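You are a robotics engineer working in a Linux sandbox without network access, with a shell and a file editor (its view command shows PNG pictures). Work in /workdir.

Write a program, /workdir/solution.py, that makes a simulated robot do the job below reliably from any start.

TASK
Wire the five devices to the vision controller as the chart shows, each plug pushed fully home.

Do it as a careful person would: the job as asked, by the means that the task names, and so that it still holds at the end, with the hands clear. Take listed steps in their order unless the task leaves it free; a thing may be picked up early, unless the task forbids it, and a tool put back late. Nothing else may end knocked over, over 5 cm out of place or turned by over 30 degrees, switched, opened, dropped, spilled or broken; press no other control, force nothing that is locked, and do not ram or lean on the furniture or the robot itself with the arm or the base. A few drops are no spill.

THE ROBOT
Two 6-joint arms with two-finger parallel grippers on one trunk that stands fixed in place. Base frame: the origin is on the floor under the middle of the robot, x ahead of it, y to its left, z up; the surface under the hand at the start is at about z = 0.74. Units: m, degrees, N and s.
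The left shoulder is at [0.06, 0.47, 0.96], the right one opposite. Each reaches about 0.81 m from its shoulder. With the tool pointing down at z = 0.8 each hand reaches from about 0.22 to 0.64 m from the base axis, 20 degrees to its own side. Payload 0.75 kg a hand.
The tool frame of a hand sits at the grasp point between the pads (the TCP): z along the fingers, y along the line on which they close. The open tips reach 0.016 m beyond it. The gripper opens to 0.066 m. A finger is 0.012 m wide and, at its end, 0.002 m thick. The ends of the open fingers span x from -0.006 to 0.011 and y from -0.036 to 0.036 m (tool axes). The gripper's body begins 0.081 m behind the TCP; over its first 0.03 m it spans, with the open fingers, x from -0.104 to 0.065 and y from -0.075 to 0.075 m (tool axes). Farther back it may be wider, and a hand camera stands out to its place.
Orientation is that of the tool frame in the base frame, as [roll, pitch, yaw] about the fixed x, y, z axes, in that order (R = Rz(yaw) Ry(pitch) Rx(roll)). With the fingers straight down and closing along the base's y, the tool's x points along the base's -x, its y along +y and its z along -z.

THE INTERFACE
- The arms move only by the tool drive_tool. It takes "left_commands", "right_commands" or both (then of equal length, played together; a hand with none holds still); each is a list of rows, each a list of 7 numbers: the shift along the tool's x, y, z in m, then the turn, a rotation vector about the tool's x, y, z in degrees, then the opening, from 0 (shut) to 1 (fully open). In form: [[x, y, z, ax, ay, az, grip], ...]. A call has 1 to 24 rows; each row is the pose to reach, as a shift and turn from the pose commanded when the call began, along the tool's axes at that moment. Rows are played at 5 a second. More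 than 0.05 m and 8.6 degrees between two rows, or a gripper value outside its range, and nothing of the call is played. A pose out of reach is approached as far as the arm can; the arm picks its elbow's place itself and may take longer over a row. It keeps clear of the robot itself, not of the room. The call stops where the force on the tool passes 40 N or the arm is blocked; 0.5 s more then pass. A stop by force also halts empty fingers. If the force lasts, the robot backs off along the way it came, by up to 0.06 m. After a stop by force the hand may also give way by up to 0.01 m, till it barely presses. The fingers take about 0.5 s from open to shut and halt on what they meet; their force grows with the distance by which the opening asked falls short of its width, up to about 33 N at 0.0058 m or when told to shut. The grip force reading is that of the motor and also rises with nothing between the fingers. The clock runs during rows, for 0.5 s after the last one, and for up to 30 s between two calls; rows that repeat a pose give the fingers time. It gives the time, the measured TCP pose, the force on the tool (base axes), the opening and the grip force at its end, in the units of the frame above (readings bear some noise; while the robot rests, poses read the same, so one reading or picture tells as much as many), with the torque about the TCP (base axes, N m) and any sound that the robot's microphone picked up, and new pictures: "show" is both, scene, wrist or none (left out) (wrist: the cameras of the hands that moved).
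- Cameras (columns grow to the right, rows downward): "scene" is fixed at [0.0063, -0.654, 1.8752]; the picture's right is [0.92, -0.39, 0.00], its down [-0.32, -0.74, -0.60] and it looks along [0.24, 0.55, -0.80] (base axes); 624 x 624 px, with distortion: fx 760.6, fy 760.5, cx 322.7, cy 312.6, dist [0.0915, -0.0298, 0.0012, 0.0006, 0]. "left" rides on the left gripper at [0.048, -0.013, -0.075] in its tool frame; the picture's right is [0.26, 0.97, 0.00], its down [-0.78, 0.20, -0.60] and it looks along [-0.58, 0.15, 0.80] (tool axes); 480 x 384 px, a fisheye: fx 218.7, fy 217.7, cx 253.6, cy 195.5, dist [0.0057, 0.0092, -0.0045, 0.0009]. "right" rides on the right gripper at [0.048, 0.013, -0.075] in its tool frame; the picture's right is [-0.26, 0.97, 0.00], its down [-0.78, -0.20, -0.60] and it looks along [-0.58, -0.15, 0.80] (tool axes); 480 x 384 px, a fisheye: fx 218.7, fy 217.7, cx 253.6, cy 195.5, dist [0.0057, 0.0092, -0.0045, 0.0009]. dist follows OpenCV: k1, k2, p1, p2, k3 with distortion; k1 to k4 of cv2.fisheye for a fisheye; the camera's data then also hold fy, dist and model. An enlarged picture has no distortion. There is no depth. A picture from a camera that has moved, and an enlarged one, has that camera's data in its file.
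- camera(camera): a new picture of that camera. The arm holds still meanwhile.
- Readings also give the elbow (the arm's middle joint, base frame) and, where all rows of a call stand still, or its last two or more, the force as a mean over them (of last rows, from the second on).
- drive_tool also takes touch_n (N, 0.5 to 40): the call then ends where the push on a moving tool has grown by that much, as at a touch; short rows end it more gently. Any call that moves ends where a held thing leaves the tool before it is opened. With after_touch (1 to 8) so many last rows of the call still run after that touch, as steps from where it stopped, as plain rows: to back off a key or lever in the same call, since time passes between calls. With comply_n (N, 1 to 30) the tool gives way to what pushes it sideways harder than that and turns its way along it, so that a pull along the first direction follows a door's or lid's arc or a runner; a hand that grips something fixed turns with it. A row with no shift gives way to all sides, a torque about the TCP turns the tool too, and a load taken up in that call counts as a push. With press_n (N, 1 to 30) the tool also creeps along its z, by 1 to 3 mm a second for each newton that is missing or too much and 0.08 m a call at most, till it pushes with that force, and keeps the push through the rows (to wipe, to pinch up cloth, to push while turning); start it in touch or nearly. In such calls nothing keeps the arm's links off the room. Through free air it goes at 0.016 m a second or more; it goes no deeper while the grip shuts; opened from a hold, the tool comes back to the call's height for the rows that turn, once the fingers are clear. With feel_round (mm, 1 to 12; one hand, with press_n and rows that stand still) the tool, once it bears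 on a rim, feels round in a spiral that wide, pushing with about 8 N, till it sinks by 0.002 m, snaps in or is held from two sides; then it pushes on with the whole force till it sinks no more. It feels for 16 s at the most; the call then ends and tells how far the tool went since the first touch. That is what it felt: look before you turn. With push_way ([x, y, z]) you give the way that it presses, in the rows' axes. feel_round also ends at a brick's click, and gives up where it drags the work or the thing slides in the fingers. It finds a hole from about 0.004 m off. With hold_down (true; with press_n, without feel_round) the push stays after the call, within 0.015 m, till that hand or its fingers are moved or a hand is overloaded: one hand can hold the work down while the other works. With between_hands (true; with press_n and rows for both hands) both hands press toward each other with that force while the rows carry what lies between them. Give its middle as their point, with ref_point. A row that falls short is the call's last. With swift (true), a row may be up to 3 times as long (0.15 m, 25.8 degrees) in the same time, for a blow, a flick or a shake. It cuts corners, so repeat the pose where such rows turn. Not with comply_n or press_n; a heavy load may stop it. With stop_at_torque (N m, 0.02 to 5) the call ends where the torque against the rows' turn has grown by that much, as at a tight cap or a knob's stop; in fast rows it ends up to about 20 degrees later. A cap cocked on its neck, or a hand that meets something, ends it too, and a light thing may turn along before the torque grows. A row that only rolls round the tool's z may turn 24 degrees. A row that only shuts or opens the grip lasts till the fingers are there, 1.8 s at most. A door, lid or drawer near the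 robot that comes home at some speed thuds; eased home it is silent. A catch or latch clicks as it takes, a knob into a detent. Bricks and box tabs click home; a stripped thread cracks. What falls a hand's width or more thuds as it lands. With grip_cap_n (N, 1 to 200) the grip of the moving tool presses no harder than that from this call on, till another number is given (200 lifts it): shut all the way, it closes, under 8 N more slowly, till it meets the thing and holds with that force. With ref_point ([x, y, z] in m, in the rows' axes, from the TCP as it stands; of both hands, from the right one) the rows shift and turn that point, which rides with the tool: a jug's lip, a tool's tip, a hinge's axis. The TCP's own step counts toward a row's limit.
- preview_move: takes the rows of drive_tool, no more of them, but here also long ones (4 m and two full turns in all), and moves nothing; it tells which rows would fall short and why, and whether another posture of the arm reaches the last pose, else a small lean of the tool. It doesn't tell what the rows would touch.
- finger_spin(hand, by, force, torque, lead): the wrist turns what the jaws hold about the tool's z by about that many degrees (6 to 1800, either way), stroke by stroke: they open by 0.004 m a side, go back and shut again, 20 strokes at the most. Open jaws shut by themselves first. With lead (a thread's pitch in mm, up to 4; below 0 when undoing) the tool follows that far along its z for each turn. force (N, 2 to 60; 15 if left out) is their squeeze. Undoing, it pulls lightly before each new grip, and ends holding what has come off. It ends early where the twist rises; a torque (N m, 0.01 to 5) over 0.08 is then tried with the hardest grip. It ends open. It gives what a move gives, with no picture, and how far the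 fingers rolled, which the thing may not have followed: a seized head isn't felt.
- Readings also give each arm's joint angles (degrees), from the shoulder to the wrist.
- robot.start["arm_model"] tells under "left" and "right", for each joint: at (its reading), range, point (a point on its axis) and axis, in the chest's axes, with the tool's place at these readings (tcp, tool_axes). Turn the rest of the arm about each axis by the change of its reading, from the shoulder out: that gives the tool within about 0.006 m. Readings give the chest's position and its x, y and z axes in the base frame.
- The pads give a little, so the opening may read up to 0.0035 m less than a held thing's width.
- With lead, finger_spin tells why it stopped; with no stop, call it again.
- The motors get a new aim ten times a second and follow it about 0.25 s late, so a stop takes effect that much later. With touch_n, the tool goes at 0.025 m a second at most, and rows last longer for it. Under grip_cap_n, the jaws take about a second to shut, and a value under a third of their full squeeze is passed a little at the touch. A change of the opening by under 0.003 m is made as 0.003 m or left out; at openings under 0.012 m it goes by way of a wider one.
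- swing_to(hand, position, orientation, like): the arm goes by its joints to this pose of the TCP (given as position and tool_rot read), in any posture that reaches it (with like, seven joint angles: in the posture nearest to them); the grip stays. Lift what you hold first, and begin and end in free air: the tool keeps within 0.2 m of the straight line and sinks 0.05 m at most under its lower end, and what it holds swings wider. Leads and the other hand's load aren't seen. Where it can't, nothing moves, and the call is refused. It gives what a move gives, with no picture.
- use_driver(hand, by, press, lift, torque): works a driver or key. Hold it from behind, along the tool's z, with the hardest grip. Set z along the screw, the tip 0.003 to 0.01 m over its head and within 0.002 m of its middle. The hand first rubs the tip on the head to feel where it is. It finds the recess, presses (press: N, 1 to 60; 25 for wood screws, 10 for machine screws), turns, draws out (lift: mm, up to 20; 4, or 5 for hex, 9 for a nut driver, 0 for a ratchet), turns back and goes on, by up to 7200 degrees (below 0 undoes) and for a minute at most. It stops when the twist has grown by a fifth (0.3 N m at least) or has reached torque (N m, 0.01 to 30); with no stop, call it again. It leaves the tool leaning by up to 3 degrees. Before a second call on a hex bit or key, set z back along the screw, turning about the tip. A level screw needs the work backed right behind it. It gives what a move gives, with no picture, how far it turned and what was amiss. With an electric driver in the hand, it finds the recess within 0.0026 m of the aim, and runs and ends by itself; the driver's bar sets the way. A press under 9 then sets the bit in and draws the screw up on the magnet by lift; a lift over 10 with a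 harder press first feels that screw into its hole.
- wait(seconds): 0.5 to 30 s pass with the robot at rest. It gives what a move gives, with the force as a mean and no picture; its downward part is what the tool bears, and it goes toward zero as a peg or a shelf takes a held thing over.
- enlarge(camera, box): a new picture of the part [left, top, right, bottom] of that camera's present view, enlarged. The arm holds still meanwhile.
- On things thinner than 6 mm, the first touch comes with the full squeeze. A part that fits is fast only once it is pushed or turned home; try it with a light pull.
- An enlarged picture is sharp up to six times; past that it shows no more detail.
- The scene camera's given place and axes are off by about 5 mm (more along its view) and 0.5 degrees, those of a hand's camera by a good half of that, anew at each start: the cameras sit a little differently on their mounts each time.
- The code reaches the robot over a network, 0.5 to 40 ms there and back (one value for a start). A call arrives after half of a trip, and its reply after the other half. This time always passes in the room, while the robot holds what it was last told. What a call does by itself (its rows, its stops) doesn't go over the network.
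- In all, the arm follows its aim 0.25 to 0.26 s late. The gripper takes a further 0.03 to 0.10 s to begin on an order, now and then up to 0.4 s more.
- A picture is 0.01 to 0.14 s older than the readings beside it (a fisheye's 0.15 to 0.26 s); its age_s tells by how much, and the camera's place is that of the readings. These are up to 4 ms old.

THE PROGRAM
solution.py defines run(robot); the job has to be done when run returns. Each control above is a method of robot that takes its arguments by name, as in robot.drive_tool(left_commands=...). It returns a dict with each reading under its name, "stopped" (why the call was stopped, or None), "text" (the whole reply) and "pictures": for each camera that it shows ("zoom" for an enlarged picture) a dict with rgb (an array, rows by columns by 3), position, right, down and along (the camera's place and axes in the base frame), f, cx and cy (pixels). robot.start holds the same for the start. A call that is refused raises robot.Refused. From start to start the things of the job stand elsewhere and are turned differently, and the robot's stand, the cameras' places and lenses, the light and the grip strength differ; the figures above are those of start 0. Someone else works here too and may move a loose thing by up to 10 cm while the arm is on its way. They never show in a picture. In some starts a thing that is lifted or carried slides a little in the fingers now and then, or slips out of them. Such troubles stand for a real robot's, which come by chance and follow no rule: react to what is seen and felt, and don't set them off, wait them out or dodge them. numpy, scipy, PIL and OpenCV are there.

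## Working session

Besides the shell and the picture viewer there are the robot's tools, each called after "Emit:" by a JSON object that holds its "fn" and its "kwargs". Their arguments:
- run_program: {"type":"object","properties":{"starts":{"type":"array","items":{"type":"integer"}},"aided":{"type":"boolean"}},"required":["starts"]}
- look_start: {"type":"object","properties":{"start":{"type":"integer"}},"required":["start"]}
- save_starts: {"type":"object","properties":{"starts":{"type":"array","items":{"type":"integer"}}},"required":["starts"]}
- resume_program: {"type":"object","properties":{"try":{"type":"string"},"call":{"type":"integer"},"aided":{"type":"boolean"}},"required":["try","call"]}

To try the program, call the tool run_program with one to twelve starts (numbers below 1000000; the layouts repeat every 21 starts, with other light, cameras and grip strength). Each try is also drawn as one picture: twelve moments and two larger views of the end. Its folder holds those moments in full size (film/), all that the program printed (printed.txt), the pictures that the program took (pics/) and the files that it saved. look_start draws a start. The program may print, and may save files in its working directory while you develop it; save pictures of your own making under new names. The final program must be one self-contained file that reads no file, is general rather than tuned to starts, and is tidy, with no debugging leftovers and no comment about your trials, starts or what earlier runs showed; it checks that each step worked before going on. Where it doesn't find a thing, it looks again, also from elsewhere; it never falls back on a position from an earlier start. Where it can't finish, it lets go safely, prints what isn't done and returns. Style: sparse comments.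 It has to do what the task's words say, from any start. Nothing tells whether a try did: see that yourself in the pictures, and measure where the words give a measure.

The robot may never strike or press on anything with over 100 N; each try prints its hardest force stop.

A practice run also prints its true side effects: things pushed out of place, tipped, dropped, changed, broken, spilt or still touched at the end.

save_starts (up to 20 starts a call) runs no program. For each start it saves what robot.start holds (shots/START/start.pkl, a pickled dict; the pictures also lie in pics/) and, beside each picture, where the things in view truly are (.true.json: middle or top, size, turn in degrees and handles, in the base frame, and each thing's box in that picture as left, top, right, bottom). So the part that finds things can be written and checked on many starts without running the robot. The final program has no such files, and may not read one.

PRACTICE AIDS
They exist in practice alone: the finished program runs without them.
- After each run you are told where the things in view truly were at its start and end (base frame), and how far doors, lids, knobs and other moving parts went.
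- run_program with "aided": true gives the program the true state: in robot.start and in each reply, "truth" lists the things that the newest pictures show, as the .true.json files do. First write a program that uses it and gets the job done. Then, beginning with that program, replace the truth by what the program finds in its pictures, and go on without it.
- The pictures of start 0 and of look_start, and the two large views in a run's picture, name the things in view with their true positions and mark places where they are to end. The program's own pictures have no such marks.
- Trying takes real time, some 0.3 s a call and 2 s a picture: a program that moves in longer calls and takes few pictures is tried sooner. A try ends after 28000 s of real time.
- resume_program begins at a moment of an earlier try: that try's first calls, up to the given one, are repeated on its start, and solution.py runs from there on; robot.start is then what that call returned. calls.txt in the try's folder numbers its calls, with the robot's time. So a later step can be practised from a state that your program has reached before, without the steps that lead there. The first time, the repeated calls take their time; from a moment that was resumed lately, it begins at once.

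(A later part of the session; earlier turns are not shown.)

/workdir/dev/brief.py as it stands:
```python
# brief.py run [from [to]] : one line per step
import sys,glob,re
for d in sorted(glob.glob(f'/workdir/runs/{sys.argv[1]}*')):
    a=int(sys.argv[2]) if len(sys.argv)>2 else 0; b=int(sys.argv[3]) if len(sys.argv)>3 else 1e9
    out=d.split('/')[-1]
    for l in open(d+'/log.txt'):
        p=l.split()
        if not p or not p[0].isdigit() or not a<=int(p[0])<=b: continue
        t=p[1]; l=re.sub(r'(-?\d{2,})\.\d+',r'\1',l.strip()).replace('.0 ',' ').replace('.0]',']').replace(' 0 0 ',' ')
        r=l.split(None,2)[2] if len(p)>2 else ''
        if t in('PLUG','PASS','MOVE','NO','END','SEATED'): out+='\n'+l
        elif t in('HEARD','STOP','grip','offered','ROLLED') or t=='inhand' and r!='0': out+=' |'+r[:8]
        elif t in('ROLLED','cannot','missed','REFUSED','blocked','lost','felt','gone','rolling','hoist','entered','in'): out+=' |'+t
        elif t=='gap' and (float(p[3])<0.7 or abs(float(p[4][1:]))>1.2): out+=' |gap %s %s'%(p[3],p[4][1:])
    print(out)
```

```bash
cd /workdir; cat src/30_plugs.py src/40_space.py src/50_arm.py
```

```text
# ---------------------------------------------------------------- plugs in pictures
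# Plug frame: origin at the middle of the body's front, x along the nose, y across its width.

class Kind:
    def __init__(self, colour, device, width, height, length, nose, boot, round_body=False):
        self.colour, self.device, self.round = colour, device, round_body
        self.width, self.height, self.length = width * MM, height * MM, length * MM
        self.nose, self.boot = np.array(nose) * MM, np.array(boot) * MM
        self.tip, self.reach = self.nose[0], abs(DEVICES[device] - PORTS[device]) + 0.37
        self.middle = np.array([-self.length / 2, 0, 0])
        self.build()

    def build(self):
        L, r = self.length, self.width / 2
        if self.round:
            self.body = rings((0, r - 0.6 * MM), (-0.6 * MM, r), (-L + 0.9 * MM, r), (-L, r - 0.9 * MM))
            n, s = self.nose[0], self.nose[1] / 2
            self.pin = rings((0, s), (n - 2 * MM, s), (n, s - 1.0 * MM))
        else:
            self.body = rounded_box(np.array([L, self.width, self.height]) / 2, 1.3 * MM) + self.middle
            n, half = self.nose[0], self.nose[1:] / 2
            self.pin = np.array([[x, a * (half[0] - c), b * (half[1] - c)] for x, c in ((0, 0), (n - 2 * MM, 0), (n, 1.2 * MM))
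                                 for a in (-1, 1) for b in (-1, 1)])
        end, r = -L - self.boot[0], self.boot[1] / 2
        self.sleeve = rings((-L, r), (end + 1.2 * MM, r), (end, r - 1.2 * MM))
        self.stub = rings((end, 2.3 * MM), (end - 12 * MM, 2.3 * MM))


def rings(*sections):
    a = np.arange(32) * np.pi / 16
    return np.concatenate([np.c_[np.full(32, x), r * np.cos(a), r * np.sin(a)] for x, r in sections])


def rounded_box(half, radius):
    signs = np.array([[a, b, c] for a in (-1, 1) for b in (-1, 1) for c in (-1, 1)])
    ways = unit(np.array([[a, b, c] for a in range(3) for b in range(3) for c in range(3) if max(a, b, c) == 2], float))
    return (signs[:, None] * (half - radius + radius * ways)).reshape(-1, 3)


KINDS = {k.colour: k for k in (
    Kind('green', 'CAMERA', 15, 14, 28, (13, 11.7, 8), (8, 7.5)),
    Kind('red', 'LIGHT', 13, 13, 30, (10, 5.5, 5.5), (8, 7.5), True),
    Kind('yellow', 'TRIGGER', 13, 13, 30, (14, 3.5, 3.5), (8, 7.5), True),
    Kind('white', 'READER', 18, 12, 28, (9, 12, 4.5), (8, 7.5)),
    Kind('blue', 'MONITOR', 21, 12, 28, (9, 14, 4.5), (8, 7.5)),
)}


class BOOT:
    """The sleeve behind a plug's body, which stands clear of the table."""
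    width, height, round = 7.5 * MM, 12 * MM, True


class CORD:
    """A short piece of a lead's cord."""
    width = height = 4.6 * MM
    round = True
    body = rings((-0.004, width / 2), (0.004, width / 2))[::4]


def ramp(x, low, high):
    return np.clip((x - low) / (high - low), 0, 1)


def likeness(rgb, colour, wood):
    """How much each pixel looks like that colour, 0 to 1; wood is the table's colour in the same camera."""
    r, g, b = np.moveaxis(rgb.astype(np.float32), -1, 0)
    top = np.maximum(r, np.maximum(g, b))
    scale = top + 0.5 * wood[1]
    if colour == 'dark':
        return ramp(top / wood[0], 0.5, 0.3)
    if colour == 'white':
        warmth = (wood[0] - wood[2]) / (wood[0] + 0.5 * wood[1])
        return (ramp((r - b) / scale, 0.8 * warmth - 0.015, 0.6 * warmth - 0.025)
                * ramp((top - np.minimum(r, g)) / scale, 0.2, 0.14) * ramp(top / wood[1], 0.35, 0.55))
    if colour == 'red':
        return ramp((r - g - np.maximum(g - b, 0)) / scale, 0.1, 0.24)
    if colour == 'yellow':
        return ramp((g - b - np.abs(r - g)) / scale, 0.1, 0.22)
    if colour == 'green':
        return ramp((g - np.maximum(r, b)) / scale, 0.02, 0.12)
    if colour == 'pale blue':
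        return (ramp((b * 0.7 * wood[0] / wood[2] - r) / scale, 0.05, 0.16) * ramp((b - g) / scale, -0.03, 0.01)
                * ramp(top / wood[1], 0.35, 0.5))
    return ramp((b - r) / scale, 0.22, 0.34) * ramp((b - g) / scale, 0.03, 0.1)


def hull(pic, T, solid):
    X = place(T, solid)
    order = cv2.convexHull((X[:, :2] / np.maximum(X[:, 2:], 1e-3) * 1000).astype(np.float32), returnPoints=False)[:, 0]
    return solid[order], pic.project(X[order])


def covered(uv, polygon, margin):
    edge = np.roll(polygon, -1, 0) - polygon
    normal = unit(np.c_[edge[:, 1], -edge[:, 0]])
    return ((uv[:, None] - polygon) * normal).sum(-1).max(1) < margin


def silhouette(pic, T, solids, covers=(), spacing=6.0):
    """Points along the outline of convex solids, with their pixels and outward normals."""
    hulls = [hull(pic, T, s) for s in solids]
    points = []
    for i, (X, uv) in enumerate(hulls):
        edge = np.roll(uv, -1, 0) - uv
        along = np.r_[0, np.cumsum(np.linalg.norm(edge, axis=1) + 1e-9)]
        at = np.linspace(0, along[-1], int(np.clip(along[-1] / spacing, 12, 300)), endpoint=False)
        k = np.searchsorted(along, at, 'right') - 1
        P = X[k] + ((at - along[k]) / np.diff(along)[k])[:, None] * (np.roll(X, -1, 0) - X)[k]
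        pixel = pic.project(place(T, P))
        keep = pic.inside(pixel, 4)
        for polygon in [h[1] for j, h in enumerate(hulls) if j != i] + list(covers):
            keep &= ~covered(pixel, polygon, 2.0)
        points.append(np.c_[P, pixel, unit(np.c_[edge[k, 1], -edge[k, 0]]), np.full(len(k), i)][keep])
    points = np.concatenate(points)
    return points[:, :3], points[:, 3:5], points[:, 5:7], points[:, 7].astype(int)


def find_edges(pic, uv, normal, reach, like):
    """How far out along each normal the colour ends, and how clearly."""
    n, side = int(reach) + 5, np.c_[-normal[:, 1], normal[:, 0]]
    line = uv[:, None] + np.arange(-n, n + 1)[:, None] * normal[:, None]
    rgb = 0
    for s in (-1, 0, 1):
        at = (line + s * side[:, None]).astype(np.float32)
        rgb = rgb + cv2.remap(pic.rgb, at[..., 0], at[..., 1], cv2.INTER_LINEAR, borderMode=cv2.BORDER_REPLICATE) / np.float32(3)
    total = np.cumsum(like(rgb), 1)
    k = np.arange(5, 2 * n - 4)
    step = (total[:, k - 1] - total[:, k - 5] - total[:, k + 4] + total[:, k]) / 4
    rows = np.arange(len(uv))
    best = (step - 0.2 * np.abs(k - n) / n).argmax(1)
    slope = np.linalg.norm(np.gradient(rgb, axis=1), axis=-1)
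    near = k[best][:, None] + np.arange(-2, 3)
    peak = near[rows, slope[rows[:, None], near].argmax(1)]
    a, b, c = (slope[rows, peak + i] for i in (-1, 0, 1))
    return peak - n + np.clip(0.5 * (a - c) / np.minimum(a - 2 * b + c, -1e-6), -1, 1), step[rows, best]


def fit_outline(pic, guess, prior, outline, like, reaches):
    """Pose in the camera at which outline(T) lies on the picture's edges, its information and its share of hits."""
    d, info, share = np.zeros(6), np.zeros((6, 6)), 0.0
    for reach in reaches:
        X, uv, normal, _ = outline(guess @ twist(d))
        if len(X) < 8:
            return guess, np.zeros((6, 6)), 0.0
        offset, clear = find_edges(pic, uv, normal, reach, like)
        target, sigma = uv + offset[:, None] * normal, max(1.0, reach / 4)

        def error(d):
            return ((pic.project(place(guess @ twist(d), X)) - target) * normal).sum(1)

        for scale in (3 * sigma, 1.5 * sigma, sigma):
            e = error(d)
            J = np.stack([error(d + k * 1e-6) - e for k in np.eye(6)], 1) / 1e-6
            w = ramp(clear, 0.15, 0.5) / (1 + (e / (2 * scale)) ** 2) ** 2 / (2.5 * sigma) ** 2
            info = J.T @ (J * w[:, None])
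            d = d - np.linalg.solve(info + prior, J.T @ (w * e) + prior @ d)
        share = np.mean(ramp(np.abs(error(d)), 3.5, 0.3) * (clear > 0.3))
    return guess @ twist(d), info, share


def plug_outline(pic, kind, covers=()):
    return lambda T: silhouette(pic, T, [kind.body, kind.sleeve], [hull(pic, T, kind.stub)[1], *covers])


def table_grid(low, high, step, z):
    X, Y = np.meshgrid(np.arange(low[0], high[0], step), np.arange(low[1], high[1], step))
    return np.stack([X, Y, np.full_like(X, z)], -1)


def best_lie(like, grid, kind, eye, step=MM):
    """Scores of the plug's shape on a map of its colour, at the best place for each heading."""
    middle = grid[grid.shape[0] // 2, grid.shape[1] // 2]
    slant = (middle - eye)[:2] / (eye - middle)[2]
    n, lies = int(0.044 / step), []
    for yaw in np.arange(36) * 10 * DEG:
        def paint(*solids):
            image = np.zeros((2 * n + 1, 2 * n + 1), np.uint8)
            for solid in solids:
                P = place(turn(2, yaw), solid - kind.middle)
                cv2.fillConvexPoly(image, cv2.convexHull(np.int32(((P[:, :2] + P[:, 2:] * slant) / step + n) * 16)), 1, shift=4)
            return image
        body, whole = paint(kind.body), paint(kind.body, kind.sleeve, kind.stub)
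        tail = whole - body
        free = paint(kind.pin) if kind.colour == 'white' else 0 * body
        rim = cv2.dilate(paint(kind.body, kind.sleeve, kind.pin), np.ones((7, 7), np.uint8)) & ~cv2.dilate(whole | free, np.ones((3, 3), np.uint8)) & 1
        shape = 0.7 * body / body.sum() + 0.3 * tail / max(tail.sum(), 1) - 0.8 * rim / rim.sum()
        score = cv2.matchTemplate(like, shape.astype(np.float32), cv2.TM_CCORR)
        j, i = np.unravel_index(score.argmax(), score.shape)
        lies.append((float(score[j, i]), frame(None, grid[j + n, i + n]) @ turn(2, yaw) @ frame(None, -kind.middle)))
    return lies


def apart(A, B, kind):
    return np.linalg.norm(place(A, kind.middle)[:2] - place(B, kind.middle)[:2])


# ---------------------------------------------------------------- the hand's shape and the room it has

def fingers(width):
    one = np.array([[7.7, 0, 16.2], [7.7, 2, 16.2], [-2.1, 0, 15.8], [-2.1, 2, 15.8], [17.7, 4.4, -30], [17.7, 19.7, -30],
                    [-18.2, 4.4, -30], [-18.2, 18, -30]]) * MM + [0, width / 2 + 0.1 * MM, 0]
    return [one, one * [1, -1, 1]]


PAD = np.array([0.003, 0, 0.012])


def box_skin(low, high, step=12):
    axes = [np.linspace(a, b, int((b - a) / step) + 2) for a, b in zip(low, high)]
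    X = np.stack(np.meshgrid(*axes), -1).reshape(-1, 3)
    return X[((X == low) | (X == high)).sum(1) >= 2] * MM


HOUSING = np.concatenate([box_skin(*b) for b in (
    ((-40, -75, -100), (27, 75, -75)), ((-122, -22, -137), (-68, 22, -93)), ((37, -25, -93), (60, 25, -70)),
    ((-45, -30, -135), (20, 30, -100)), ((-35, -35, -235), (35, 35, -135)))])
FINGER = np.concatenate([box_skin((-31, 4, -75), (26, 30, -46))] +
                        [fingers(0)[0][:4] * (1 - t) + fingers(0)[0][4:] * t for t in np.linspace(0, 1.3, 7)])
# boxes in the rig frame, mm
RIG_BOXES = np.array([
    ((0, -132, -45), (108, 132, 43)), ((0, -223, -45), (54, -167, 32)), ((0, -381, -45), (59, -279, 31)),
    ((47, -418, 24), (88, -242, 83)), ((59, -418, 83), (88, -242, 112)), ((66, -418, 112), (88, -242, 137)),
    ((0, 350, -45), (49, 400, 31)), ((8, 358, 31), (41, 392, 68)), ((0, 242, -45), (73, 318, 44)),
    ((0, 166, -45), (44, 210, 31)), ((3, 162, 31), (36, 214, 78)), ((-4, -440, -45), (117, 430, -37)),
    ((127, -342, -45), (391, 342, 293))]) * MM
PLATFORM = np.array([((-1, -1, 0.768), (0.175, 1, 0.833))])


def hand_points(width):
    one = FINGER + [0, width / 2, 0]
    return np.concatenate([HOUSING, one, one * [1, -1, 1]])


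def box_distance(X, boxes):
    d = np.maximum(boxes[:, 0] - X[:, None], X[:, None] - boxes[:, 1])
    return (np.linalg.norm(np.maximum(d, 0), axis=-1) + np.minimum(d.max(-1), 0)).min()


def ease(q):
    """How far a posture is from the joints' limits and from the stretched elbow and wrist, in radians."""
    if q is None:
        return -1.0
    low, high = np.array([-170, -95, 32, -160, 8, -170]) * DEG, np.array([170, 69, 172, 160, 124, 170]) * DEG
    return np.minimum(q - low, high - q).min()


# ---------------------------------------------------------------- the arms

STIFFNESS = np.array([60.0, 265, 280, 75, 190, 30])


def jacobian(hand, q, point):
    """How a point of the tool moves with each joint."""
    return np.array([place(forward(hand, q + k * 1e-6), point) - place(forward(hand, q), point) for k in np.eye(6)]).T / 1e-6


def trail(hand, q, way):
    """How far the joints rest behind their command after going that way: sag, and friction that grows with the load."""
    elbow, wrist, tool = links(hand, q)
    outward = turn(2, q[0])[:3, 0]
    moment = np.cross(place(tool, [0, 0, -0.106]) - wrist[:3, 3], [0, 0, -1])
    at_elbow = moment @ elbow[:3, 1] + 1.22 * (wrist - elbow)[:3, 3] @ outward
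    at_shoulder = at_elbow + 1.85 * (elbow[:3, 3] - shoulder(hand)) @ outward
    load = np.array([0, at_shoulder, at_elbow, moment @ wrist[:3, 2], moment @ wrist[:3, 1], 0])
    friction = np.array([0.106, 0.122, 0.305, 0.092, 0.145, 0.16]) + np.abs(load) * [0, 0.97, 0.19, 0, 0, 0]
    return (way * friction - load * [0, 1.55, 1.3, 5.0, 2.9, 0]) * DEG


def sweep(hand, q0, q1, step):
    """Postures from q0 to q1, no farther apart than a row may be."""
    n = int(np.abs(q1 - q0).max() / (7 * DEG)) + 1
    while True:
        path = [q0 + (q1 - q0) * i / n for i in range(n + 1)]
        poses = [forward(hand, q) for q in path]
        d = np.array([untwist(inv(A) @ B) for A, B in zip(poses, poses[1:])])
        over = max(np.linalg.norm(d[:, :3], axis=1).max() / step, np.linalg.norm(d[:, 3:], axis=1).max() / (7 * DEG))
        if over <= 1:
            return path[1:]
        n = int(n * over) + 1


class Arm:
    """One arm. Poses are those of the true tool; the readings differ from them by calibrated joint offsets."""

    def __init__(self, cell, hand):
        self.cell, self.hand = cell, hand
        self.offsets, self.bias, self.fix, self.outlook = np.zeros(6), np.zeros(6), np.eye(4), np.eye(4)
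        start = cell.robot.start
        self.note(start)
        self.command, self.opening, self.adrift, self.parked = self.read, self.width, True, False
        self.lens = Picture(start['pictures'][hand])
        self.mount = self.rated_mount = inv(self.read) @ self.lens.pose
        self.wood = np.array([200.0, 165, 125])

    def note(self, reply):
        h = self.hand
        self.width, self.force = reply[h + '_width'], np.array(reply[h + '_contact_force'])
        self.q = np.radians(np.delete(reply[h + '_joint angles'], 2)) * np.where([1, 0, 0, 1, 0, 1], -SIDE[h], 1)
        self.reading(frame(Rotation.from_euler('xyz', reply[h + '_tool_rot'], degrees=True).as_matrix(), reply[h + '_position']))

    def reading(self, T):
        self.read, q = T, joints(self.hand, T)
        if q is not None and np.abs(q - self.q).max() < 5 * DEG:
            self.q = q

    def model(self, q, offsets=None):
        return forward(self.hand, q + (self.offsets if offsets is None else offsets))

    @property
    def pose(self):
        return self.fix @ self.model(self.q)

    @property
    def camera(self):
        return self.pose @ self.mount

    def stands_at(self, camera):
        """Corrects the pose so that the camera is there."""
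        self.fix = camera @ inv(self.mount) @ inv(self.model(self.q))

    def holds(self, kind):
        return self.width > kind.height - 0.004

    def posture(self, T):
        """The readings at which the true tool is at T."""
        q = joints(self.hand, inv(self.fix) @ T)
        return None if q is None else q - self.offsets

    def play(self, poses, opening=None, **options):
        self.opening = self.opening if opening is None else opening
        self.parked, grip = False, float(np.clip(self.opening / 0.066, 0, 1))
        for i in range(0, len(poses), 24):
            steps = [untwist(inv(self.command) @ T) * np.repeat([1, 1 / DEG], 3) for T in poses[i:i + 24]]
            reply = self.cell.call('drive_tool', **{self.hand + '_commands': [[*map(float, s), grip] for s in steps]}, **options)
            self.command = poses[i:i + 24][-1]
            if reply['stopped'] or any('out of reach' in key for key in reply):
                log('STOP', self.hand, reply['stopped'], [(k, v) for k, v in reply.items() if 'out of reach' in k])  #D
                self.drift()
                return False
        return True

    def drift(self):
        """After a stop the command is only known to be one at which the arm rests where it is."""
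        self.command, self.adrift = forward(self.hand, self.q + trail(self.hand, self.q, 0)), True

    def follow(self, postures, hold=1, step=0.03, torque=0.0, way=None, learn=0.6, **options):
        """Goes through the postures, commanded ahead by what the joints trail and by what a load bends them."""
        start = joints(self.hand, self.command)
        corners, last = [self.q if start is None else start], self.q
        self.bias = self.bias * min(1, np.exp(0.2 - np.abs(postures[-1] - last).max() / (15 * DEG)))
        for q in postures:
            going = np.clip((q - last) / (0.03 * DEG), -1, 1) if way is None else way
            corners.append(q + self.bias + trail(self.hand, q, going) + torque / STIFFNESS)
            last = q
        path = [q for a, b in zip(corners, corners[1:]) for q in sweep(self.hand, a, b, step)]
        done = self.play([forward(self.hand, q) for q in path + path[-1:] * hold], **options)
        if done and np.linalg.norm((self.read - forward(self.hand, last))[:3, 3]) < 8 * MM:
            self.bias = np.clip(self.bias + learn * (last - self.q), -DEG, DEG)
        return done

    def run_up(self, start, T):
        """Comes to T from about start with every joint running one way, so that friction acts alike each time."""
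        first, goal = self.posture(start), self.posture(T)
        if first is None or goal is None:
            return None
        way = np.where(goal < first, -1, 1)
        first = goal - way * np.maximum(np.abs(goal - first), 0.5 * DEG)
        self.follow([first, first, goal], step=0.006, learn=0.9)
        return way

    def move(self, *poses, **options):
        postures = [self.posture(T) for T in poses]
        return all(q is not None for q in postures) and self.follow(postures, **options)

    def grip(self, opening, rows=1):
        return self.play([self.command] * rows, opening)

    def feel_round(self, way):
        """Feels for a hole that lies this way in the tool's axes, and stays there in light touch."""
        self.cell.call('drive_tool', **{self.hand + '_commands': [[0] * 7] * 2}, press_n=8, feel_round=3, push_way=way.tolist())
        self.drift()
        self.command = self.command @ frame(None, 0.003 * way)
        self.anchor()

    def anchor(self):
        """Sets the command outright, since it wanders from call to call and a stop leaves it unknown."""
        q, self.adrift = joints(self.hand, self.command), True
        if q is not None:
            angles = Rotation.from_matrix(self.command[:3, :3]).as_euler('xyz', degrees=True)
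            like = np.insert(np.degrees(q) * np.where([1, 0, 0, 1, 0, 1], -SIDE[self.hand], 1), 2, 0)
            with suppress(self.cell.robot.Refused):
                self.cell.call('swing_to', hand=self.hand, position=self.command[:3, 3].tolist(),
                               orientation=angles.tolist(), like=like.tolist())
                self.adrift = False
            if self.adrift: log('REFUSED swing')  #D

    def look(self, at=None, size=120):
        """The whole fisheye picture, or an enlarged one round a point of the room."""
        if at is None:
            pic = Picture(self.cell.call('camera', camera=self.hand)['pictures'][self.hand])
        else:
            middle, size = self.lens.project(place(inv(self.camera), at)), np.array(size)
            corner = np.clip(middle - size / 2, 0, np.array(self.lens.gray.shape[::-1]) - size).astype(int)
            box = [int(v) for v in (*corner, *(corner + size))]
            pic = Picture(self.cell.call('enlarge', camera=self.hand, box=box)['pictures']['zoom'])
        self.reading(pic.pose @ inv(self.rated_mount))
        return pic

    def finger_covers(self, pic):
        return [hull(pic, inv(self.mount), finger)[1] for finger in fingers(self.width)]

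    def find_wood(self, pic):
        """The table's colour in this camera."""
        X = place(inv(self.camera), table_grid((0.2, -0.6), (0.48, 0.6), 0.004, TABLE))
        rgb = pic.sample(X, pic.rgb)[pic.inside(pic.project(X)) & (unit(X)[..., 2] > 0.5)]
        lit = rgb[rgb.max(1) > 90]
        if len(lit) > 300:
            self.wood = np.median(lit, 0)

    def find_mount(self, pic):
        """Where the camera sits on the hand, from the fingertips' outline against the table."""
        def outline(T):
            X, uv, normal, part = silhouette(pic, T, fingers(self.width), spacing=4 if pic.fisheye else 8)
            keep = X[:, 2] > -0.022
            return X[keep], uv[keep], normal[keep], part[keep]

        self.find_wood(pic)
        best = 0, None
        for guess in (self.mount, self.rated_mount):
            T, _, share = fit_outline(pic, inv(guess), spread(0.004, 0.3 * DEG), outline, lambda v: likeness(v, 'dark', self.wood),
                                      (12, 8, 5, 3, 3) if pic.fisheye else (24, 16, 8, 4, 3))
            best = max(best, (share, inv(T)), key=lambda b: b[0])
        if best[0] > 0.5:
            self.mount = best[1]
        log('mount', self.hand, best[0], inv(self.rated_mount) @ self.mount, self.wood)  #D
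        return best[0]
```

```bash
cd /workdir; cat src/60_cell.py src/75_handover.py; cat build.py; cat dev/hook.py
```

```text
# ---------------------------------------------------------------- the work cell

class Cell:
    """Both arms, the rig's place and the calibration that ties them together."""

    def __init__(self, robot):
        self.robot, self.heard = robot, ''
        self.arms = {h: Arm(self, h) for h in HANDS}
        self.views, self.seated = [], {}
        self.rig = shift(0.52, 0, SOCKET_Z)

    def call(self, name, **arguments):
        reply = getattr(self.robot, name)(**arguments)
        self.heard += str(reply.get('heard') or '')
        if reply.get('heard'): log('HEARD', reply['heard'])  #D
        if 'left_position' in reply:
            for arm in self.arms.values():
                arm.note(reply)
        return reply

    def remember(self, arm, camera, info):
        slack = np.linalg.inv(spread(0.8 * MM, 0.2 * DEG))
        weight = np.linalg.inv(np.linalg.inv(info + spread(1, 10)) * 0.15 + slack)
        self.views.append((arm, arm.q.copy(), camera, inv(arm.mount), np.linalg.cholesky(weight).T))

    def calibrate(self):
        """Fits the rig's place and both arms' joint offsets to all views of the lettering."""
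        def rig_at(x):
            return shift(x[0], x[1], SOCKET_Z) @ turn(2, x[2])

        def errors(x):
            rig = rig_at(x)
            return np.array([L @ untwist(inv(rig @ camera) @ arm.model(q, x[3 + 6 * HANDS.index(arm.hand):][:6]) @ inv(back))
                             for arm, q, camera, back, L in self.views])

        usual = np.r_[0.52, np.zeros(14)]
        prior = 1 / np.r_[0.05, 0.1, 3 * DEG, np.tile([1.2, 0.8, 0.8, 3, 3, 3], 2) * DEG] ** 2
        x = np.r_[self.rig[:2, 3], heading(self.rig), *(self.arms[h].offsets for h in HANDS)]
        for i in range(4):
            e = errors(x)
            w = np.repeat(1 / (1 + (e ** 2).sum(1) / 30) if i > 1 else np.ones(len(e)), 6)
            if i in (0, 1):
                J = np.stack([(errors(x + k * 1e-6) - e).ravel() for k in np.eye(15)], 1) / 1e-6
            x -= np.linalg.solve(J.T @ (J * w[:, None]) + np.diag(prior), J.T @ (w * e.ravel()) + prior * (x - usual))
        self.rig = rig_at(x)
        for i, h in enumerate(HANDS):
            self.arms[h].offsets, self.arms[h].fix = x[3 + 6 * i:][:6], np.eye(4)
        return np.linalg.norm(errors(x), axis=1)

    def room(self, T, width):
        """The hand's least distance from the rig and the plugs in it."""
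        plugs = [((-0.038, y - 0.009, -0.006), (0, y + 0.009, 0.006)) for y in self.seated]
        return box_distance(place(inv(self.rig) @ T, hand_points(width)), np.array([*RIG_BOXES, *plugs]))

    def socket(self, y):
        return self.rig @ shift(0, y)

    def reaches(self, arm, T, width, clear=0.004):
        """Whether the hand can stand at T; the robot keeps its own guess of the hand off the platform too."""
        q = arm.posture(T)
        if ease(q) <= 0:
            return False
        X = hand_points(width)
        return (place(T, X)[:, 2].min() > TABLE - 0.004 and place(T, HOUSING)[:, 2].min() > TABLE + 0.01
                and self.room(T, width) > clear
                and box_distance(place(T, X), PLATFORM) > 0.005 + clear
                and box_distance(place(forward(arm.hand, q), X), PLATFORM) > 0.009 + clear)

    def partner(self, arm):
        return next(other for other in self.arms.values() if other is not arm)

    def travel(self, arm, T, opening=None, height=0.83, step=0.04):
        """Takes the tool to T over whatever stands between, with the other arm out of the way."""
        self.park(self.partner(arm))
        for attempt in range(3):
            if attempt and arm.adrift:
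                arm.move(shift(np.clip(0.33 - arm.pose[0, 3], -0.015, 0.025)) @ arm.pose, step=0.012, learn=0)
            if self.carry(arm, T, opening, height, step):
                return True
        return False

    def carry(self, arm, T, opening, height, step):
        def raised(q, z):
            q = q.copy()
            for _ in range(3):
                tool = arm.model(q)
                q[1] -= max(0, z - tool[2, 3]) / np.linalg.norm((tool[:3, 3] - shoulder(arm.hand))[:2])
            return q

        goal, width = arm.posture(T), max(arm.opening, arm.width, opening or 0)
        if goal is None:
            return False
        for z in height + np.array([0, 0.02, 0.04, 0.07, 0.1, 0.14, 0.18]):
            corners = [raised(arm.q, z), raised(goal, z), goal]
            way = [arm.model(q) for q in sweep(arm.hand, *corners[:2], 0.025)]
            if all(A[2, 3] > height - 0.015 and self.room(A, width) > 0.012
                   and box_distance(place(A, hand_points(width)), PLATFORM) > 0.02 for A in way):
                break
        if arm.adrift:
            arm.follow(corners[:1], hold=0, step=step)
            arm.anchor()
        corners = [q for q, before in zip(corners, [arm.q] + corners) if np.abs(q - before).max() > 0.3 * DEG]
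        return arm.follow(corners or [goal], step=step, opening=opening)

    def park(self, arm):
        """Raises the hand out of the other's way, to where its camera overlooks its half of the table."""
        if not arm.parked:
            s = SIDE[arm.hand]
            arm.fix = np.eye(4)
            T = shift(0.335, 0.22 * s, 1.17) @ tool_axes(0, -15 * DEG * s)
            if self.carry(arm, T, None, 0.88, 0.048) or self.carry(arm, T, None, 0.92, 0.048):
                arm.anchor()
            arm.grip(0)
            arm.parked = True

    def find_outlook(self, arm):
        """Corrects the parked camera's pose by the controller's lettering."""
        self.park(arm)
        y = -0.05 * SIDE[arm.hand]
        pics = [arm.look(place(self.rig, [0, v, 0.005]), 80) for v in (0, y)]
        guess = inv(self.rig) @ arm.camera
        start, _, good = search_face(pics[0], guess)
        found = np.concatenate([good, match_face(pics[1:], start, 0.003)]) if len(good) >= 8 else []
        if len(found):
            camera, _, good = solve_face(guess, found, spread(0.002, 1.5 * DEG))
            arm.outlook = self.rig @ camera @ inv(guess) @ inv(self.rig)
            log('outlook', arm.hand, len(found), len(good), inv(guess) @ camera)  #D
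        for pic in pics: show('outlook', pic)  #D

    def sight(self, arm, y, wide=False):
        """Looks at the lettering round y on the rig and adds the view to the calibration."""
        pics = [arm.look(place(self.rig, [0, y, 0.005]), 200)]
        guess = inv(self.rig) @ arm.camera
        camera, info, good = fit_face(pics, guess, spread(0.02, 0.1), (0.008, 0.003, 0.0012))
        if wide or len(good) < 8:
            camera, info, good = max((camera, info, good), search_face(pics[0], guess), key=lambda f: len(f[2]))
            camera, info, good = fit_face(pics, camera, spread(0.02, 0.1), (0.002, 0.0012))
        log('sight', arm.hand, y, len(good), inv(guess) @ camera)  #D
        if len(good) < (16 if wide else 7):
            return False
        self.remember(arm, camera, info)
        self.calibrate()
        return True

    def set_up(self):
        """Finds each camera's place on its hand, the rig's place and the arms' offsets."""
        for arm in self.arms.values():
            arm.find_mount(arm.lens)
            for x, y in ((0.36, 0.36), (0.3, 0.45), (0.4, 0.25)):
                self.carry(arm, shift(x, y * SIDE[arm.hand], 0.98) @ tool_axes(-15 * DEG), 0.066, 0.95, 0.048)
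                if arm.find_mount(arm.look(arm.pose[:3, 3], 200)) > 0.75:
                    break
        if not all(self.survey_rig(arm) for arm in self.arms.values()):
            return False
        for arm in self.arms.values():
            self.find_outlook(arm)
        return True

    def survey_rig(self, arm):
        s = SIDE[arm.hand]
        for x, y, z in ((0.38, 0.06, 0.9), (0.4, -0.02, 0.89), (0.38, 0.12, 0.89), (0.42, 0.04, 0.87)):
            self.travel(arm, shift(x, y * s, z) @ tool_axes(55 * DEG, -15 * DEG * s), step=0.048)
            if self.sight(arm, np.clip(-self.rig[1, 3], -0.06, 0.06), wide=True):
                break
        else:
            return False
        for y, aside, pitch, yaw in ((0.066, 0.0, 30, 0), (0.11, -0.05, 25, 35), (0.19, 0.08, 20, -40), (0.3, 0.0, 20, 0)):
            T = self.rig @ shift(-0.08, (y + aside) * s, 0.06) @ tool_axes(pitch * DEG, yaw * DEG * s)
            if self.reaches(arm, T, 0.066) and self.travel(arm, T):
                self.sight(arm, min((v for _, v in LABELS), key=lambda v: abs(v - y * s)))
        log('rig', lie(self.rig), [a.offsets / DEG for a in self.arms.values()], self.calibrate())  #D
        return True


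# ---------------------------------------------------------------- passing a plug from hand to hand

class Handover(Bench):
    """A plug that its cord holds on its side can't be gripped by its sides on the table, but it can in the air."""

    def meeting_place(self, giver, held, taker, G, rolls):
        """At which of these rolls about the plug the taker best comes with the grasp G, and the plug's pose for that."""
        start, options = giver.pose @ held, []
        sides = [turn(0, a * DEG) for a in rolls if (held @ turn(0, a * DEG))[2, 2] > -0.2]
        for D, yaw, tilt, roll in product(sides, range(-180, 180, 30), (-30, 0, 30), range(-105, 106, 15)):
            R = turn(2, yaw * DEG) @ turn(1, tilt * DEG) @ turn(0, roll * DEG) @ inv(D)
            hands = (taker, D @ G), (giver, inv(held))
            if any((R @ T)[2, 2] > 0.15 or (R @ T)[1, 2] * SIDE[arm.hand] > -0.2 for arm, T in hands):
                continue
            for X in product((0.33, 0.39), (-0.06, 0, 0.06), (0.85, 0.89, 0.93)):
                P = frame(None, X) @ R
                cost = 3 * np.linalg.norm(X - start[:3, 3]) + (abs(yaw) + abs(tilt)) / 150 + (R @ D @ G)[2, 2]
                options.append((cost + sum(strain(arm.posture(P @ T)) for arm, T in hands), D, P))
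        for _, D, P in sorted(options, key=lambda o: o[0])[:300]:
            poses = [(arm, P @ T @ shift(z=-z)) for arm, T in ((taker, D @ G), (giver, inv(held))) for z in (0, 0.1)]
            if all(self.reaches(arm, T, 0.03, 0.025) for arm, T in poses):
                return D, P
        return None, None

    def offer(self, giver, held, taker, kind, G, rolls):
        """Holds the plug out to the taker; returns its pose in the fingers, in which it may tip over, and the side to come from."""
        for _ in range(3):
            width = giver.width
            D, P = self.meeting_place(giver, held, taker, G, rolls)
            if P is None or not self.travel(giver, P @ inv(held), step=0.025) or not giver.holds(kind):
                break
            log('meet', lie(P), lie(held)[3:], lie(D)[3], giver.width * 1000)  #D
            if abs(giver.width - width) < 0.0015:
                return held, D
            held = squared(held) @ turn(0, roll_in_hand(kind, squared(held), giver.width))
        return held, None

    def find_offered(self, taker, giver, kind, P, held, first):
        """The pose of the plug in the giver's fingers as the taker's camera shows it, or None."""
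        pic = taker.look(place(P, kind.middle), 160 if first else 120)

        def fit(guess, slack):
            covers = [hull(pic, inv(taker.camera) @ guess @ inv(held), finger)[1] for finger in fingers(giver.width)]
            return fit_plug(taker, pic, kind, guess, spread(0.004, np.array([slack, 5, 5]) * DEG), (20, 12, 8, 5, 3, 3), covers)

        def merit(found):
            return found[1] - 10 * np.linalg.norm((found[0] - P)[:3, 3])

        fits = [fit(P, 7)]
        if first and fits[0][1] < 0.8:
            fits += [fit(P @ shift(*d), 7) for d in product(np.arange(-2, 3) * 0.006, (-0.008, 0, 0.008), (-0.008, 0, 0.008))]
        Q, share = max(fits, key=merit)
        if share < 0.8:
            Q, share = max([(Q, share)] + [fit(Q @ turn(0, a * DEG), 15) for a in (-25, 25)], key=merit)
        show_plug(taker, pic, kind, Q)  #D
        log('offered', fits[0][1], share, inv(P) @ Q)  #D
        return Q if merit((Q, share)) > 0.3 else None

    def take_offered(self, taker, giver, kind, held, G, width):
        """Closes the taker's fingers on the plug; returns its pose in them, or None with them open."""
        P = giver.pose @ held
        for height in (0.055, 0.025):
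            taker.move(P @ G @ shift(z=-height), step=0.015)
            P = self.find_offered(taker, giver, kind, P, held, height > 0.03)
            if P is None:
                return None
        before = giver.pose
        taker.move(P @ G, step=0.006, learn=0)
        P = giver.pose @ inv(before) @ P
        log('down', inv(P @ G) @ taker.pose, taker.force)  #D
        if (inv(P @ G) @ taker.pose)[2, 3] < -0.004:
            return None
        held = inv(taker.pose) @ P
        taker.grip(0, rows=3)
        log('grip', taker.width * 1000, taker.force, giver.force)  #D
        if -0.003 < taker.width - width < 0.001:
            return held
        taker.grip(width + 2 * SPARE, rows=2)
        return None

    def hand_over(self, giver, held, taker, kind, pitch, backs, rolls):
        """The taker grips the plug at one of these places and rolls; returns the plug's level frame in its tool, or None."""
        grasps = [shift(-back) @ tool_axes(pitch) @ frame(None, -PAD) for back in backs]
        held, D = self.offer(giver, held, taker, kind, grasps[0], rolls)
        if D is None:
            return None
        width = kind.width if abs(D[1, 1]) > 0.5 else kind.height
        clear = giver.pose @ held @ D @ grasps[0] @ shift(z=-0.1)
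        self.carry(taker, clear, width + 1.5 * SPARE, 0.95, 0.048)
        for G in grasps:
            taken = self.take_offered(taker, giver, kind, held, D @ G, width)
            if taken is not None:
                giver.grip(giver.width + 0.006, rows=2)
                giver.move(giver.pose @ shift(z=-0.1), step=0.015, hold=0, learn=0)
                return squared(taken @ D)
        taker.move(clear, step=0.015, hold=0, learn=0)
        return None
import glob,sys,re
parts=sorted(glob.glob('/workdir/src/[0-9]*.py'))
s=''.join(open(p).read() for p in parts)
hook=open('/workdir/dev/hook.py').read()
open('/workdir/dev/sol.py','w').write(s+hook)
if len(sys.argv)>1:
    if sys.argv[1]=='final':
        s=''.join(l for l in s.splitlines(True) if not l.rstrip().endswith('#D'))
    else:
        s+=hook+open(sys.argv[1]).read()
    open('/workdir/solution.py','w').write(s)


# ---- development hooks
import sys,os,pickle,time
sys.path.insert(0,'/workdir/dev')
from rec import Rec
np.set_printoptions(precision=2,suppress=True,linewidth=200)
U=np.repeat([1000,1/DEG],3)
REC=[None]
def ncall(): return REC[0].n if REC[0] else 0
def fmt(v):
    if isinstance(v,np.ndarray) and v.shape==(4,4): v=untwist(v)*U
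    if isinstance(v,np.ndarray): return '['+' '.join('%.1f'%x for x in v.ravel())+']'
    return '%.3g'%v if isinstance(v,(float,np.floating)) else str(v)
def log(*a):
    if REC[0] is None: print(*map(fmt,a)); return
    with open('log.txt','a') as f: print('%d'%ncall(),*map(fmt,a),file=f)
def lie(P):
    return np.r_[P[:3,3]*1000,Rotation.from_matrix(P[:3,:3]).as_euler('xyz',degrees=True)]
def show_table(job,views,ends):
    grid=table_grid((0.15,-0.5),(0.56,0.5),MM,CORD_Z).astype(np.float32); im=np.zeros(grid.shape,np.uint8)
    for v in views[::-1]:
        ok=(v.read(v.open,grid)>0.9)&((grid[...,1]*v.eye[1]>0)|(im.sum(-1)==0)); im[ok]=v.read(v.pic.rgb,grid)[ok]
    px=lambda X:np.int32((np.asarray(X)[...,:2]-[0.15,-0.5])*1000)
    for e in ends:
        for F in e.cord[::2]: cv2.circle(im,tuple(map(int,px(F[:3,3]))),1,(0,0,0),-1)
        if e.seen: cv2.polylines(im,[cv2.convexHull(px(place(e.plug,S))) for S in (e.kind.body,e.kind.pin)],True,(255,0,255),1)
        else: cv2.circle(im,tuple(map(int,px(e.plug[:3,3]))),8,(255,0,255),1)
    im=np.ascontiguousarray(im.transpose(1,0,2)[::-1,::-1,::-1])
    cv2.imwrite('t%04d.jpg'%ncall() if REC[0] else '/workdir/view/t.jpg',im,[1,90])
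def keep(tag,arm,pic,kind,P):
    if REC[0] is None: return
    with open('k%04d_%s_%s.pkl'%(ncall(),tag,kind.colour),'wb') as f: Pk(f).dump((pic,arm.camera,arm.wood,arm.finger_covers(pic),P))
def show(tag,pic,*items,mask=None):
    if REC[0] is None: return
    im=pic.rgb.copy()
    if mask is not None: im[(mask>0.5)&(np.indices(mask.shape).sum(0)%4==0)]=(255,0,255)
    for k,(T,solids) in enumerate(items):
        for S in solids:
            cv2.polylines(im,[np.int32(hull(pic,T,S)[1]*16)],True,[(255,0,255),(0,255,255),(255,255,0)][k%3],1,cv2.LINE_AA,4)
    cv2.imwrite('d%04d_%s.jpg'%(ncall(),tag),im[::-1,::-1,::-1],[1,92])
def show_plug(arm,pic,kind,P):
    show(kind.colour,pic,(inv(arm.camera)@P,[kind.body,kind.sleeve,kind.pin]),(inv(arm.mount),fingers(arm.width)))
class Pk(pickle.Pickler):
    def persistent_id(s,o):
        if isinstance(o,Rec): return 'robot'
        if isinstance(o,Kind): return o.colour
        if o is CORD: return 'cord'
        if o is BOOT: return 'boot'
    def reducer_override(s,o):
        if type(o).__name__ in globals() and globals()[type(o).__name__] is type(o) and not isinstance(o,(Rec,Kind)) and hasattr(o,'__dict__') and type(o).__module__==__name__:
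            d=o.__dict__
            if isinstance(o,Picture): d={**d,'gray':None}
            return mk,(type(o).__name__,),d
        return NotImplemented
import hookhelp
mk=hookhelp.mk; hookhelp.G=globals()
def checkpoint(obj,tag=''):
    if REC[0] is None: return
    with open('ck%04d.pkl'%ncall(),'wb') as f: Pk(f).dump(obj)
    log('CHECKPOINT',tag)
def restore(robot,path):
    class Up(pickle.Unpickler):
        def persistent_load(s,k): return robot if k=='robot' else CORD if k=='cord' else BOOT if k=='boot' else KINDS[k]
    hookhelp.made.clear(); o=Up(open(path,'rb')).load()
    for p in hookhelp.made:
        if isinstance(p,Picture): p.gray=p.rgb.astype(np.float32).mean(2)
    if robot is not None: robot.n=int(path[-8:-4])
    return o
def record(robot):
    REC[0]=Rec(robot); return REC[0]
```

```bash
cd /workdir; python3 dev/brief.py 030_start27 380 640 | cut -c1-200 | head -70; python3 dev/brief.py 030_start23 330 480 | cut -c1-200 | head -50
```

```text
030_start27 |gap 0.863 -2.5 |pop |gap 0.186 -1.7 |gap 0.209 -1.9 |gap 0.3 -2.6 |gap 0.126 2.5 |gap 0.119 2.3 |gap 0.139 0.9 |gap 0.138 -0.8 |gap 0.912 -1.8
471 NO PLAN
483 NO PLAN
495 PLUG white right -0.195 [481 -209 -50] (0.016, 0) [25 0 -0 0] |gone
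509 NO PLAN
521 NO PLAN
533 NO PLAN
545 NO PLAN
557 NO PLAN
569 NO PLAN
581 NO PLAN
593 NO PLAN
605 NO PLAN
613 PLUG blue right -0.11 [407 -38 -10] (0.016, 0) [30 0 -0 0] |17
620 PLUG blue right -0.11 [405 -30 -2.3] (0.023, 0.004) [30 0 -0 17] |20
030_start23 |11 |snap
366 MOVE yellow left 0.188 [303 153 -65] tow 0.015 [10 0] to [405 300 -120] |blocked
382 NO PLAN
394 NO PLAN
406 NO PLAN
418 NO PLAN
430 NO PLAN
442 MOVE yellow left 0.188 [292 173 -62] tow 0.035 [10 0] to [405 360 -113] |6.4
466 PLUG yellow left 0.188 [378 168 -120] (0.016, 0) [25 0] |11
```

```bash
cd /workdir; cat dev/tv.py dev/vv.py dev/t22.py dev/t43.py dev/util.py dev/sub.py; ls runs/030_start27/t0*.jpg | tr '\n' ' '
```

```text
# montage of table maps: tv.py run ncols call...
import sys,glob,cv2,numpy as np,os
d=sorted(glob.glob(f'/workdir/runs/{sys.argv[1]}*'))[0]; n=int(sys.argv[2]); F=[]
A=sorted(glob.glob(d+'/t0*.jpg')+glob.glob(d+'/t1*.jpg'))
for p in sys.argv[3:]:
    a,b=map(int,p.split('-')) if '-' in p else (int(p),int(p))
    F+=[f for f in A if a<=int(os.path.basename(f)[1:5])<=b]
ims=[]
for f in F[:24]:
    im=cv2.imread(f); cv2.putText(im,os.path.basename(f)[1:-4],(4,400),0,1,(0,0,0),5); cv2.putText(im,os.path.basename(f)[1:-4],(4,400),0,1,(255,255,255),2); ims.append(im)
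while len(ims)%n: ims.append(0*ims[0])
im=np.vstack([np.hstack(ims[i:i+n]) for i in range(0,len(ims),n)]); s=min(1,1800/im.shape[1])
cv2.imwrite('/workdir/view/b.png',cv2.resize(im,None,fx=s,fy=s,interpolation=cv2.INTER_AREA))
# vv.py run ncols start:pattern ...   (montage over several starts)
import sys,glob,cv2,numpy as np,os
n=int(sys.argv[2]); ims=[]
for a in sys.argv[3:]:
    s,p=a.split(':'); F=[]
    for d in sorted(glob.glob(f'/workdir/runs/{sys.argv[1]}_start{s}')):
        if '-' in p and p[0].isdigit():
            a,b=map(int,p.split('-')); F+=[f for f in sorted(glob.glob(d+'/d*.jpg')) if a<=int(os.path.basename(f)[1:5])<=b]
        else: F+=sorted(glob.glob(d+'/d%04d_*.jpg'%int(p) if p.isdigit() else d+'/d*_'+p+'*.jpg'))
    for f in F:
        im=cv2.imread(f); im=np.pad(im,((0,max(0,480-im.shape[0])),(0,max(0,480-im.shape[1])),(0,0))); im=cv2.resize(im,(480,480)); t=f.split('start')[1].split('/')[0]+':'+os.path.basename(f)[1:-4]
        cv2.putText(im,t,(4,470),0,1.1,(0,0,0),6); cv2.putText(im,t,(4,470),0,1.1,(255,255,255),2); ims.append(im)
print(len(ims)); ims=ims[:42]
while len(ims)%n: ims.append(0*ims[0])
im=np.vstack([np.hstack(ims[i:i+n]) for i in range(0,len(ims),n)]); s=min(1,min(1900,380*n)/im.shape[1])
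cv2.imwrite('/workdir/view/a.png',cv2.resize(im,None,fx=s,fy=s,interpolation=cv2.INTER_AREA))
from replay import *
import sol,re
def stop(*a,**k): raise Stop
for a in sys.argv[2:]:
    s,n=a.split(':'); run=sys.argv[1]+'_start'+s; ck=ckbefore(run,int(n))
    col=[l.split()[2] for l in open(rundir(run)+'/log.txt') if l.startswith('%d CHECKPOINT'%ck)][0]
    job=setup(run,ck); job.pick=stop; t=time.time(); L=[]
    sol.log=lambda *a:L.append(' '.join(map(fmt,a)))
    try: job.step(KINDS[col])
    except Stop: pass
    print(a,'%.0fs'%(time.time()-t),' || '.join(re.sub(r'(-?\d{2,})\.\d+',r'\1',l) for l in L if l.split()[0] in('PLUG','MOVE','NO','errands')))
from replay import *
import sol
run,n=sys.argv[1],int(sys.argv[2]); ck=ckbefore(run,n)
job=setup(run,ck); old=sol.trace
def trace(views,colour,start,angle,*a):
    r=old(views,colour,start,angle,*a); print('trace',start*1000,angle/DEG,len(r)); return r
sol.trace=trace
ends=job.loose_ends(KINDS[sys.argv[3]])
import sys; sys.path.insert(0,'/workdir/dev')
import pickle,time
from sol import *
np.set_printoptions(precision=2,suppress=True,linewidth=200)
U=np.repeat([1000,1/DEG],3)
def overlay(pic,T,solids,col=(255,0,255),im=None,s=1):
    if im is None: im=cv2.resize(pic.rgb,None,fx=s,fy=s,interpolation=cv2.INTER_CUBIC)
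    for S in solids:
        uv=hull(pic,T,S)[1]; cv2.polylines(im,[np.int32(((uv+0.5)*s-0.5)*16)],True,col,1,cv2.LINE_AA,4)
    return im
def montage(ims,n,path='/workdir/view/a.png',w=None,rot=True):
    h0=max(i.shape[0] for i in ims); w0=max(i.shape[1] for i in ims)
    ims=[np.pad(i[::-1,::-1] if rot else i,((0,h0-i.shape[0]),(0,w0-i.shape[1]),(0,0))) for i in ims]
    while len(ims)%n: ims.append(0*ims[0])
    im=np.vstack([np.hstack(ims[i:i+n]) for i in range(0,len(ims),n)])
    if w: im=cv2.resize(im,None,fx=w/im.shape[1],fy=w/im.shape[1],interpolation=cv2.INTER_AREA)
    cv2.imwrite(path,im[...,::-1])
def rd_pose(r,h): return frame(Rotation.from_euler('xyz',r[h+'_tool_rot'],degrees=True).as_matrix(),r[h+'_position'])
import json,glob
def load(run,n):
    f=glob.glob(f'/workdir/runs/{run}/pics/{n:03d}_*.png')[0]; d=json.load(open(f[:-3]+'json')); d['rgb']=cv2.imread(f)[...,::-1]
    return Picture(d)
def rundir(run): return sorted(glob.glob(f'/workdir/runs/{run}*'))[0]
def calls(run): return {l[0]:l for l in pickle.load(open(rundir(run)+'/log.pkl','rb'))}
def picture(run,call):
    d=rundir(run); F=[f for f in sorted(glob.glob(d+'/pics/*.png'),key=lambda f:int(os.path.basename(f).split('_')[0]))]
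    ns=[n for n,l in calls(run).items() for _ in l[4]]; f=F[len(F)-len(ns):][ns.index(call)]
    j=json.load(open(f[:-3]+'json')); j['rgb']=cv2.imread(f)[...,::-1]; return Picture(j)
def ckbefore(run,n): return max(c for c in (int(f[-8:-4]) for f in glob.glob(rundir(run)+'/ck*.pkl')) if c<=n)
def at_call(run,n,C=None):
    """job, arm and picture as they were at this enlarge call"""
    job=restore(None,rundir(run)+'/ck%04d.pkl'%ckbefore(run,n)); C=C or calls(run)
    pic=picture(run,n); arm=job.arms[C[n][2]['camera']]; arm.fix=np.eye(4); arm.parked=False
    last=max(m for m in C if m<n and 'left_position' in C[m][3]); arm.note(C[last][3]); arm.reading(pic.pose@inv(arm.rated_mount))
    return job,arm,pic
def sub(path, *pairs):
    path='/workdir/'+path; s=open(path).read()
    for a,b in pairs:
        assert s.count(a)==1,(path,s.count(a),a[:70])
        s=s.replace(a,b)
    open(path,'w').write(s)
def cut(path,a,b,new):
    path='/workdir/'+path; s=open(path).read(); i=s.index(a); j=s.index(b,i) if b else len(s)
    open(path,'w').write(s[:i]+new+s[j:])
runs/030_start27/t0043.jpg runs/030_start27/t0059.jpg runs/030_start27/t0092.jpg runs/030_start27/t0125.jpg runs/030_start27/t0155.jpg runs/030_start27/t0171.jpg runs/030_start27/t0199.jpg runs/030_start27/t0215.jpg runs/030_start27/t0248.jpg runs/030_start27/t0277.jpg runs/030_start27/t0310.jpg runs/030_start27/t0356.jpg runs/030_start27/t0471.jpg runs/030_start27/t0483.jpg runs/030_start27/t0495.jpg runs/030_start27/t0509.jpg runs/030_start27/t0521.jpg runs/030_start27/t0533.jpg runs/030_start27/t0545.jpg runs/030_start27/t0557.jpg runs/030_start27/t0569.jpg runs/030_start27/t0581.jpg runs/030_start27/t0593.jpg runs/030_start27/t0605.jpg runs/030_start27/t0613.jpg runs/030_start27/t0620.jpg runs/030_start27/t0652.jpg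 runs/030_start27/t0670.jpg runs/030_start27/t0701.jpg runs/030_start27/t0717.jpg runs/030_start27/t0749.jpg runs/030_start27/t0767.jpg runs/030_start27/t0783.jpg runs/030_start27/t0819.jpg runs/030_start27/t0839.jpg runs/030_start27/t0893.jpg 
```

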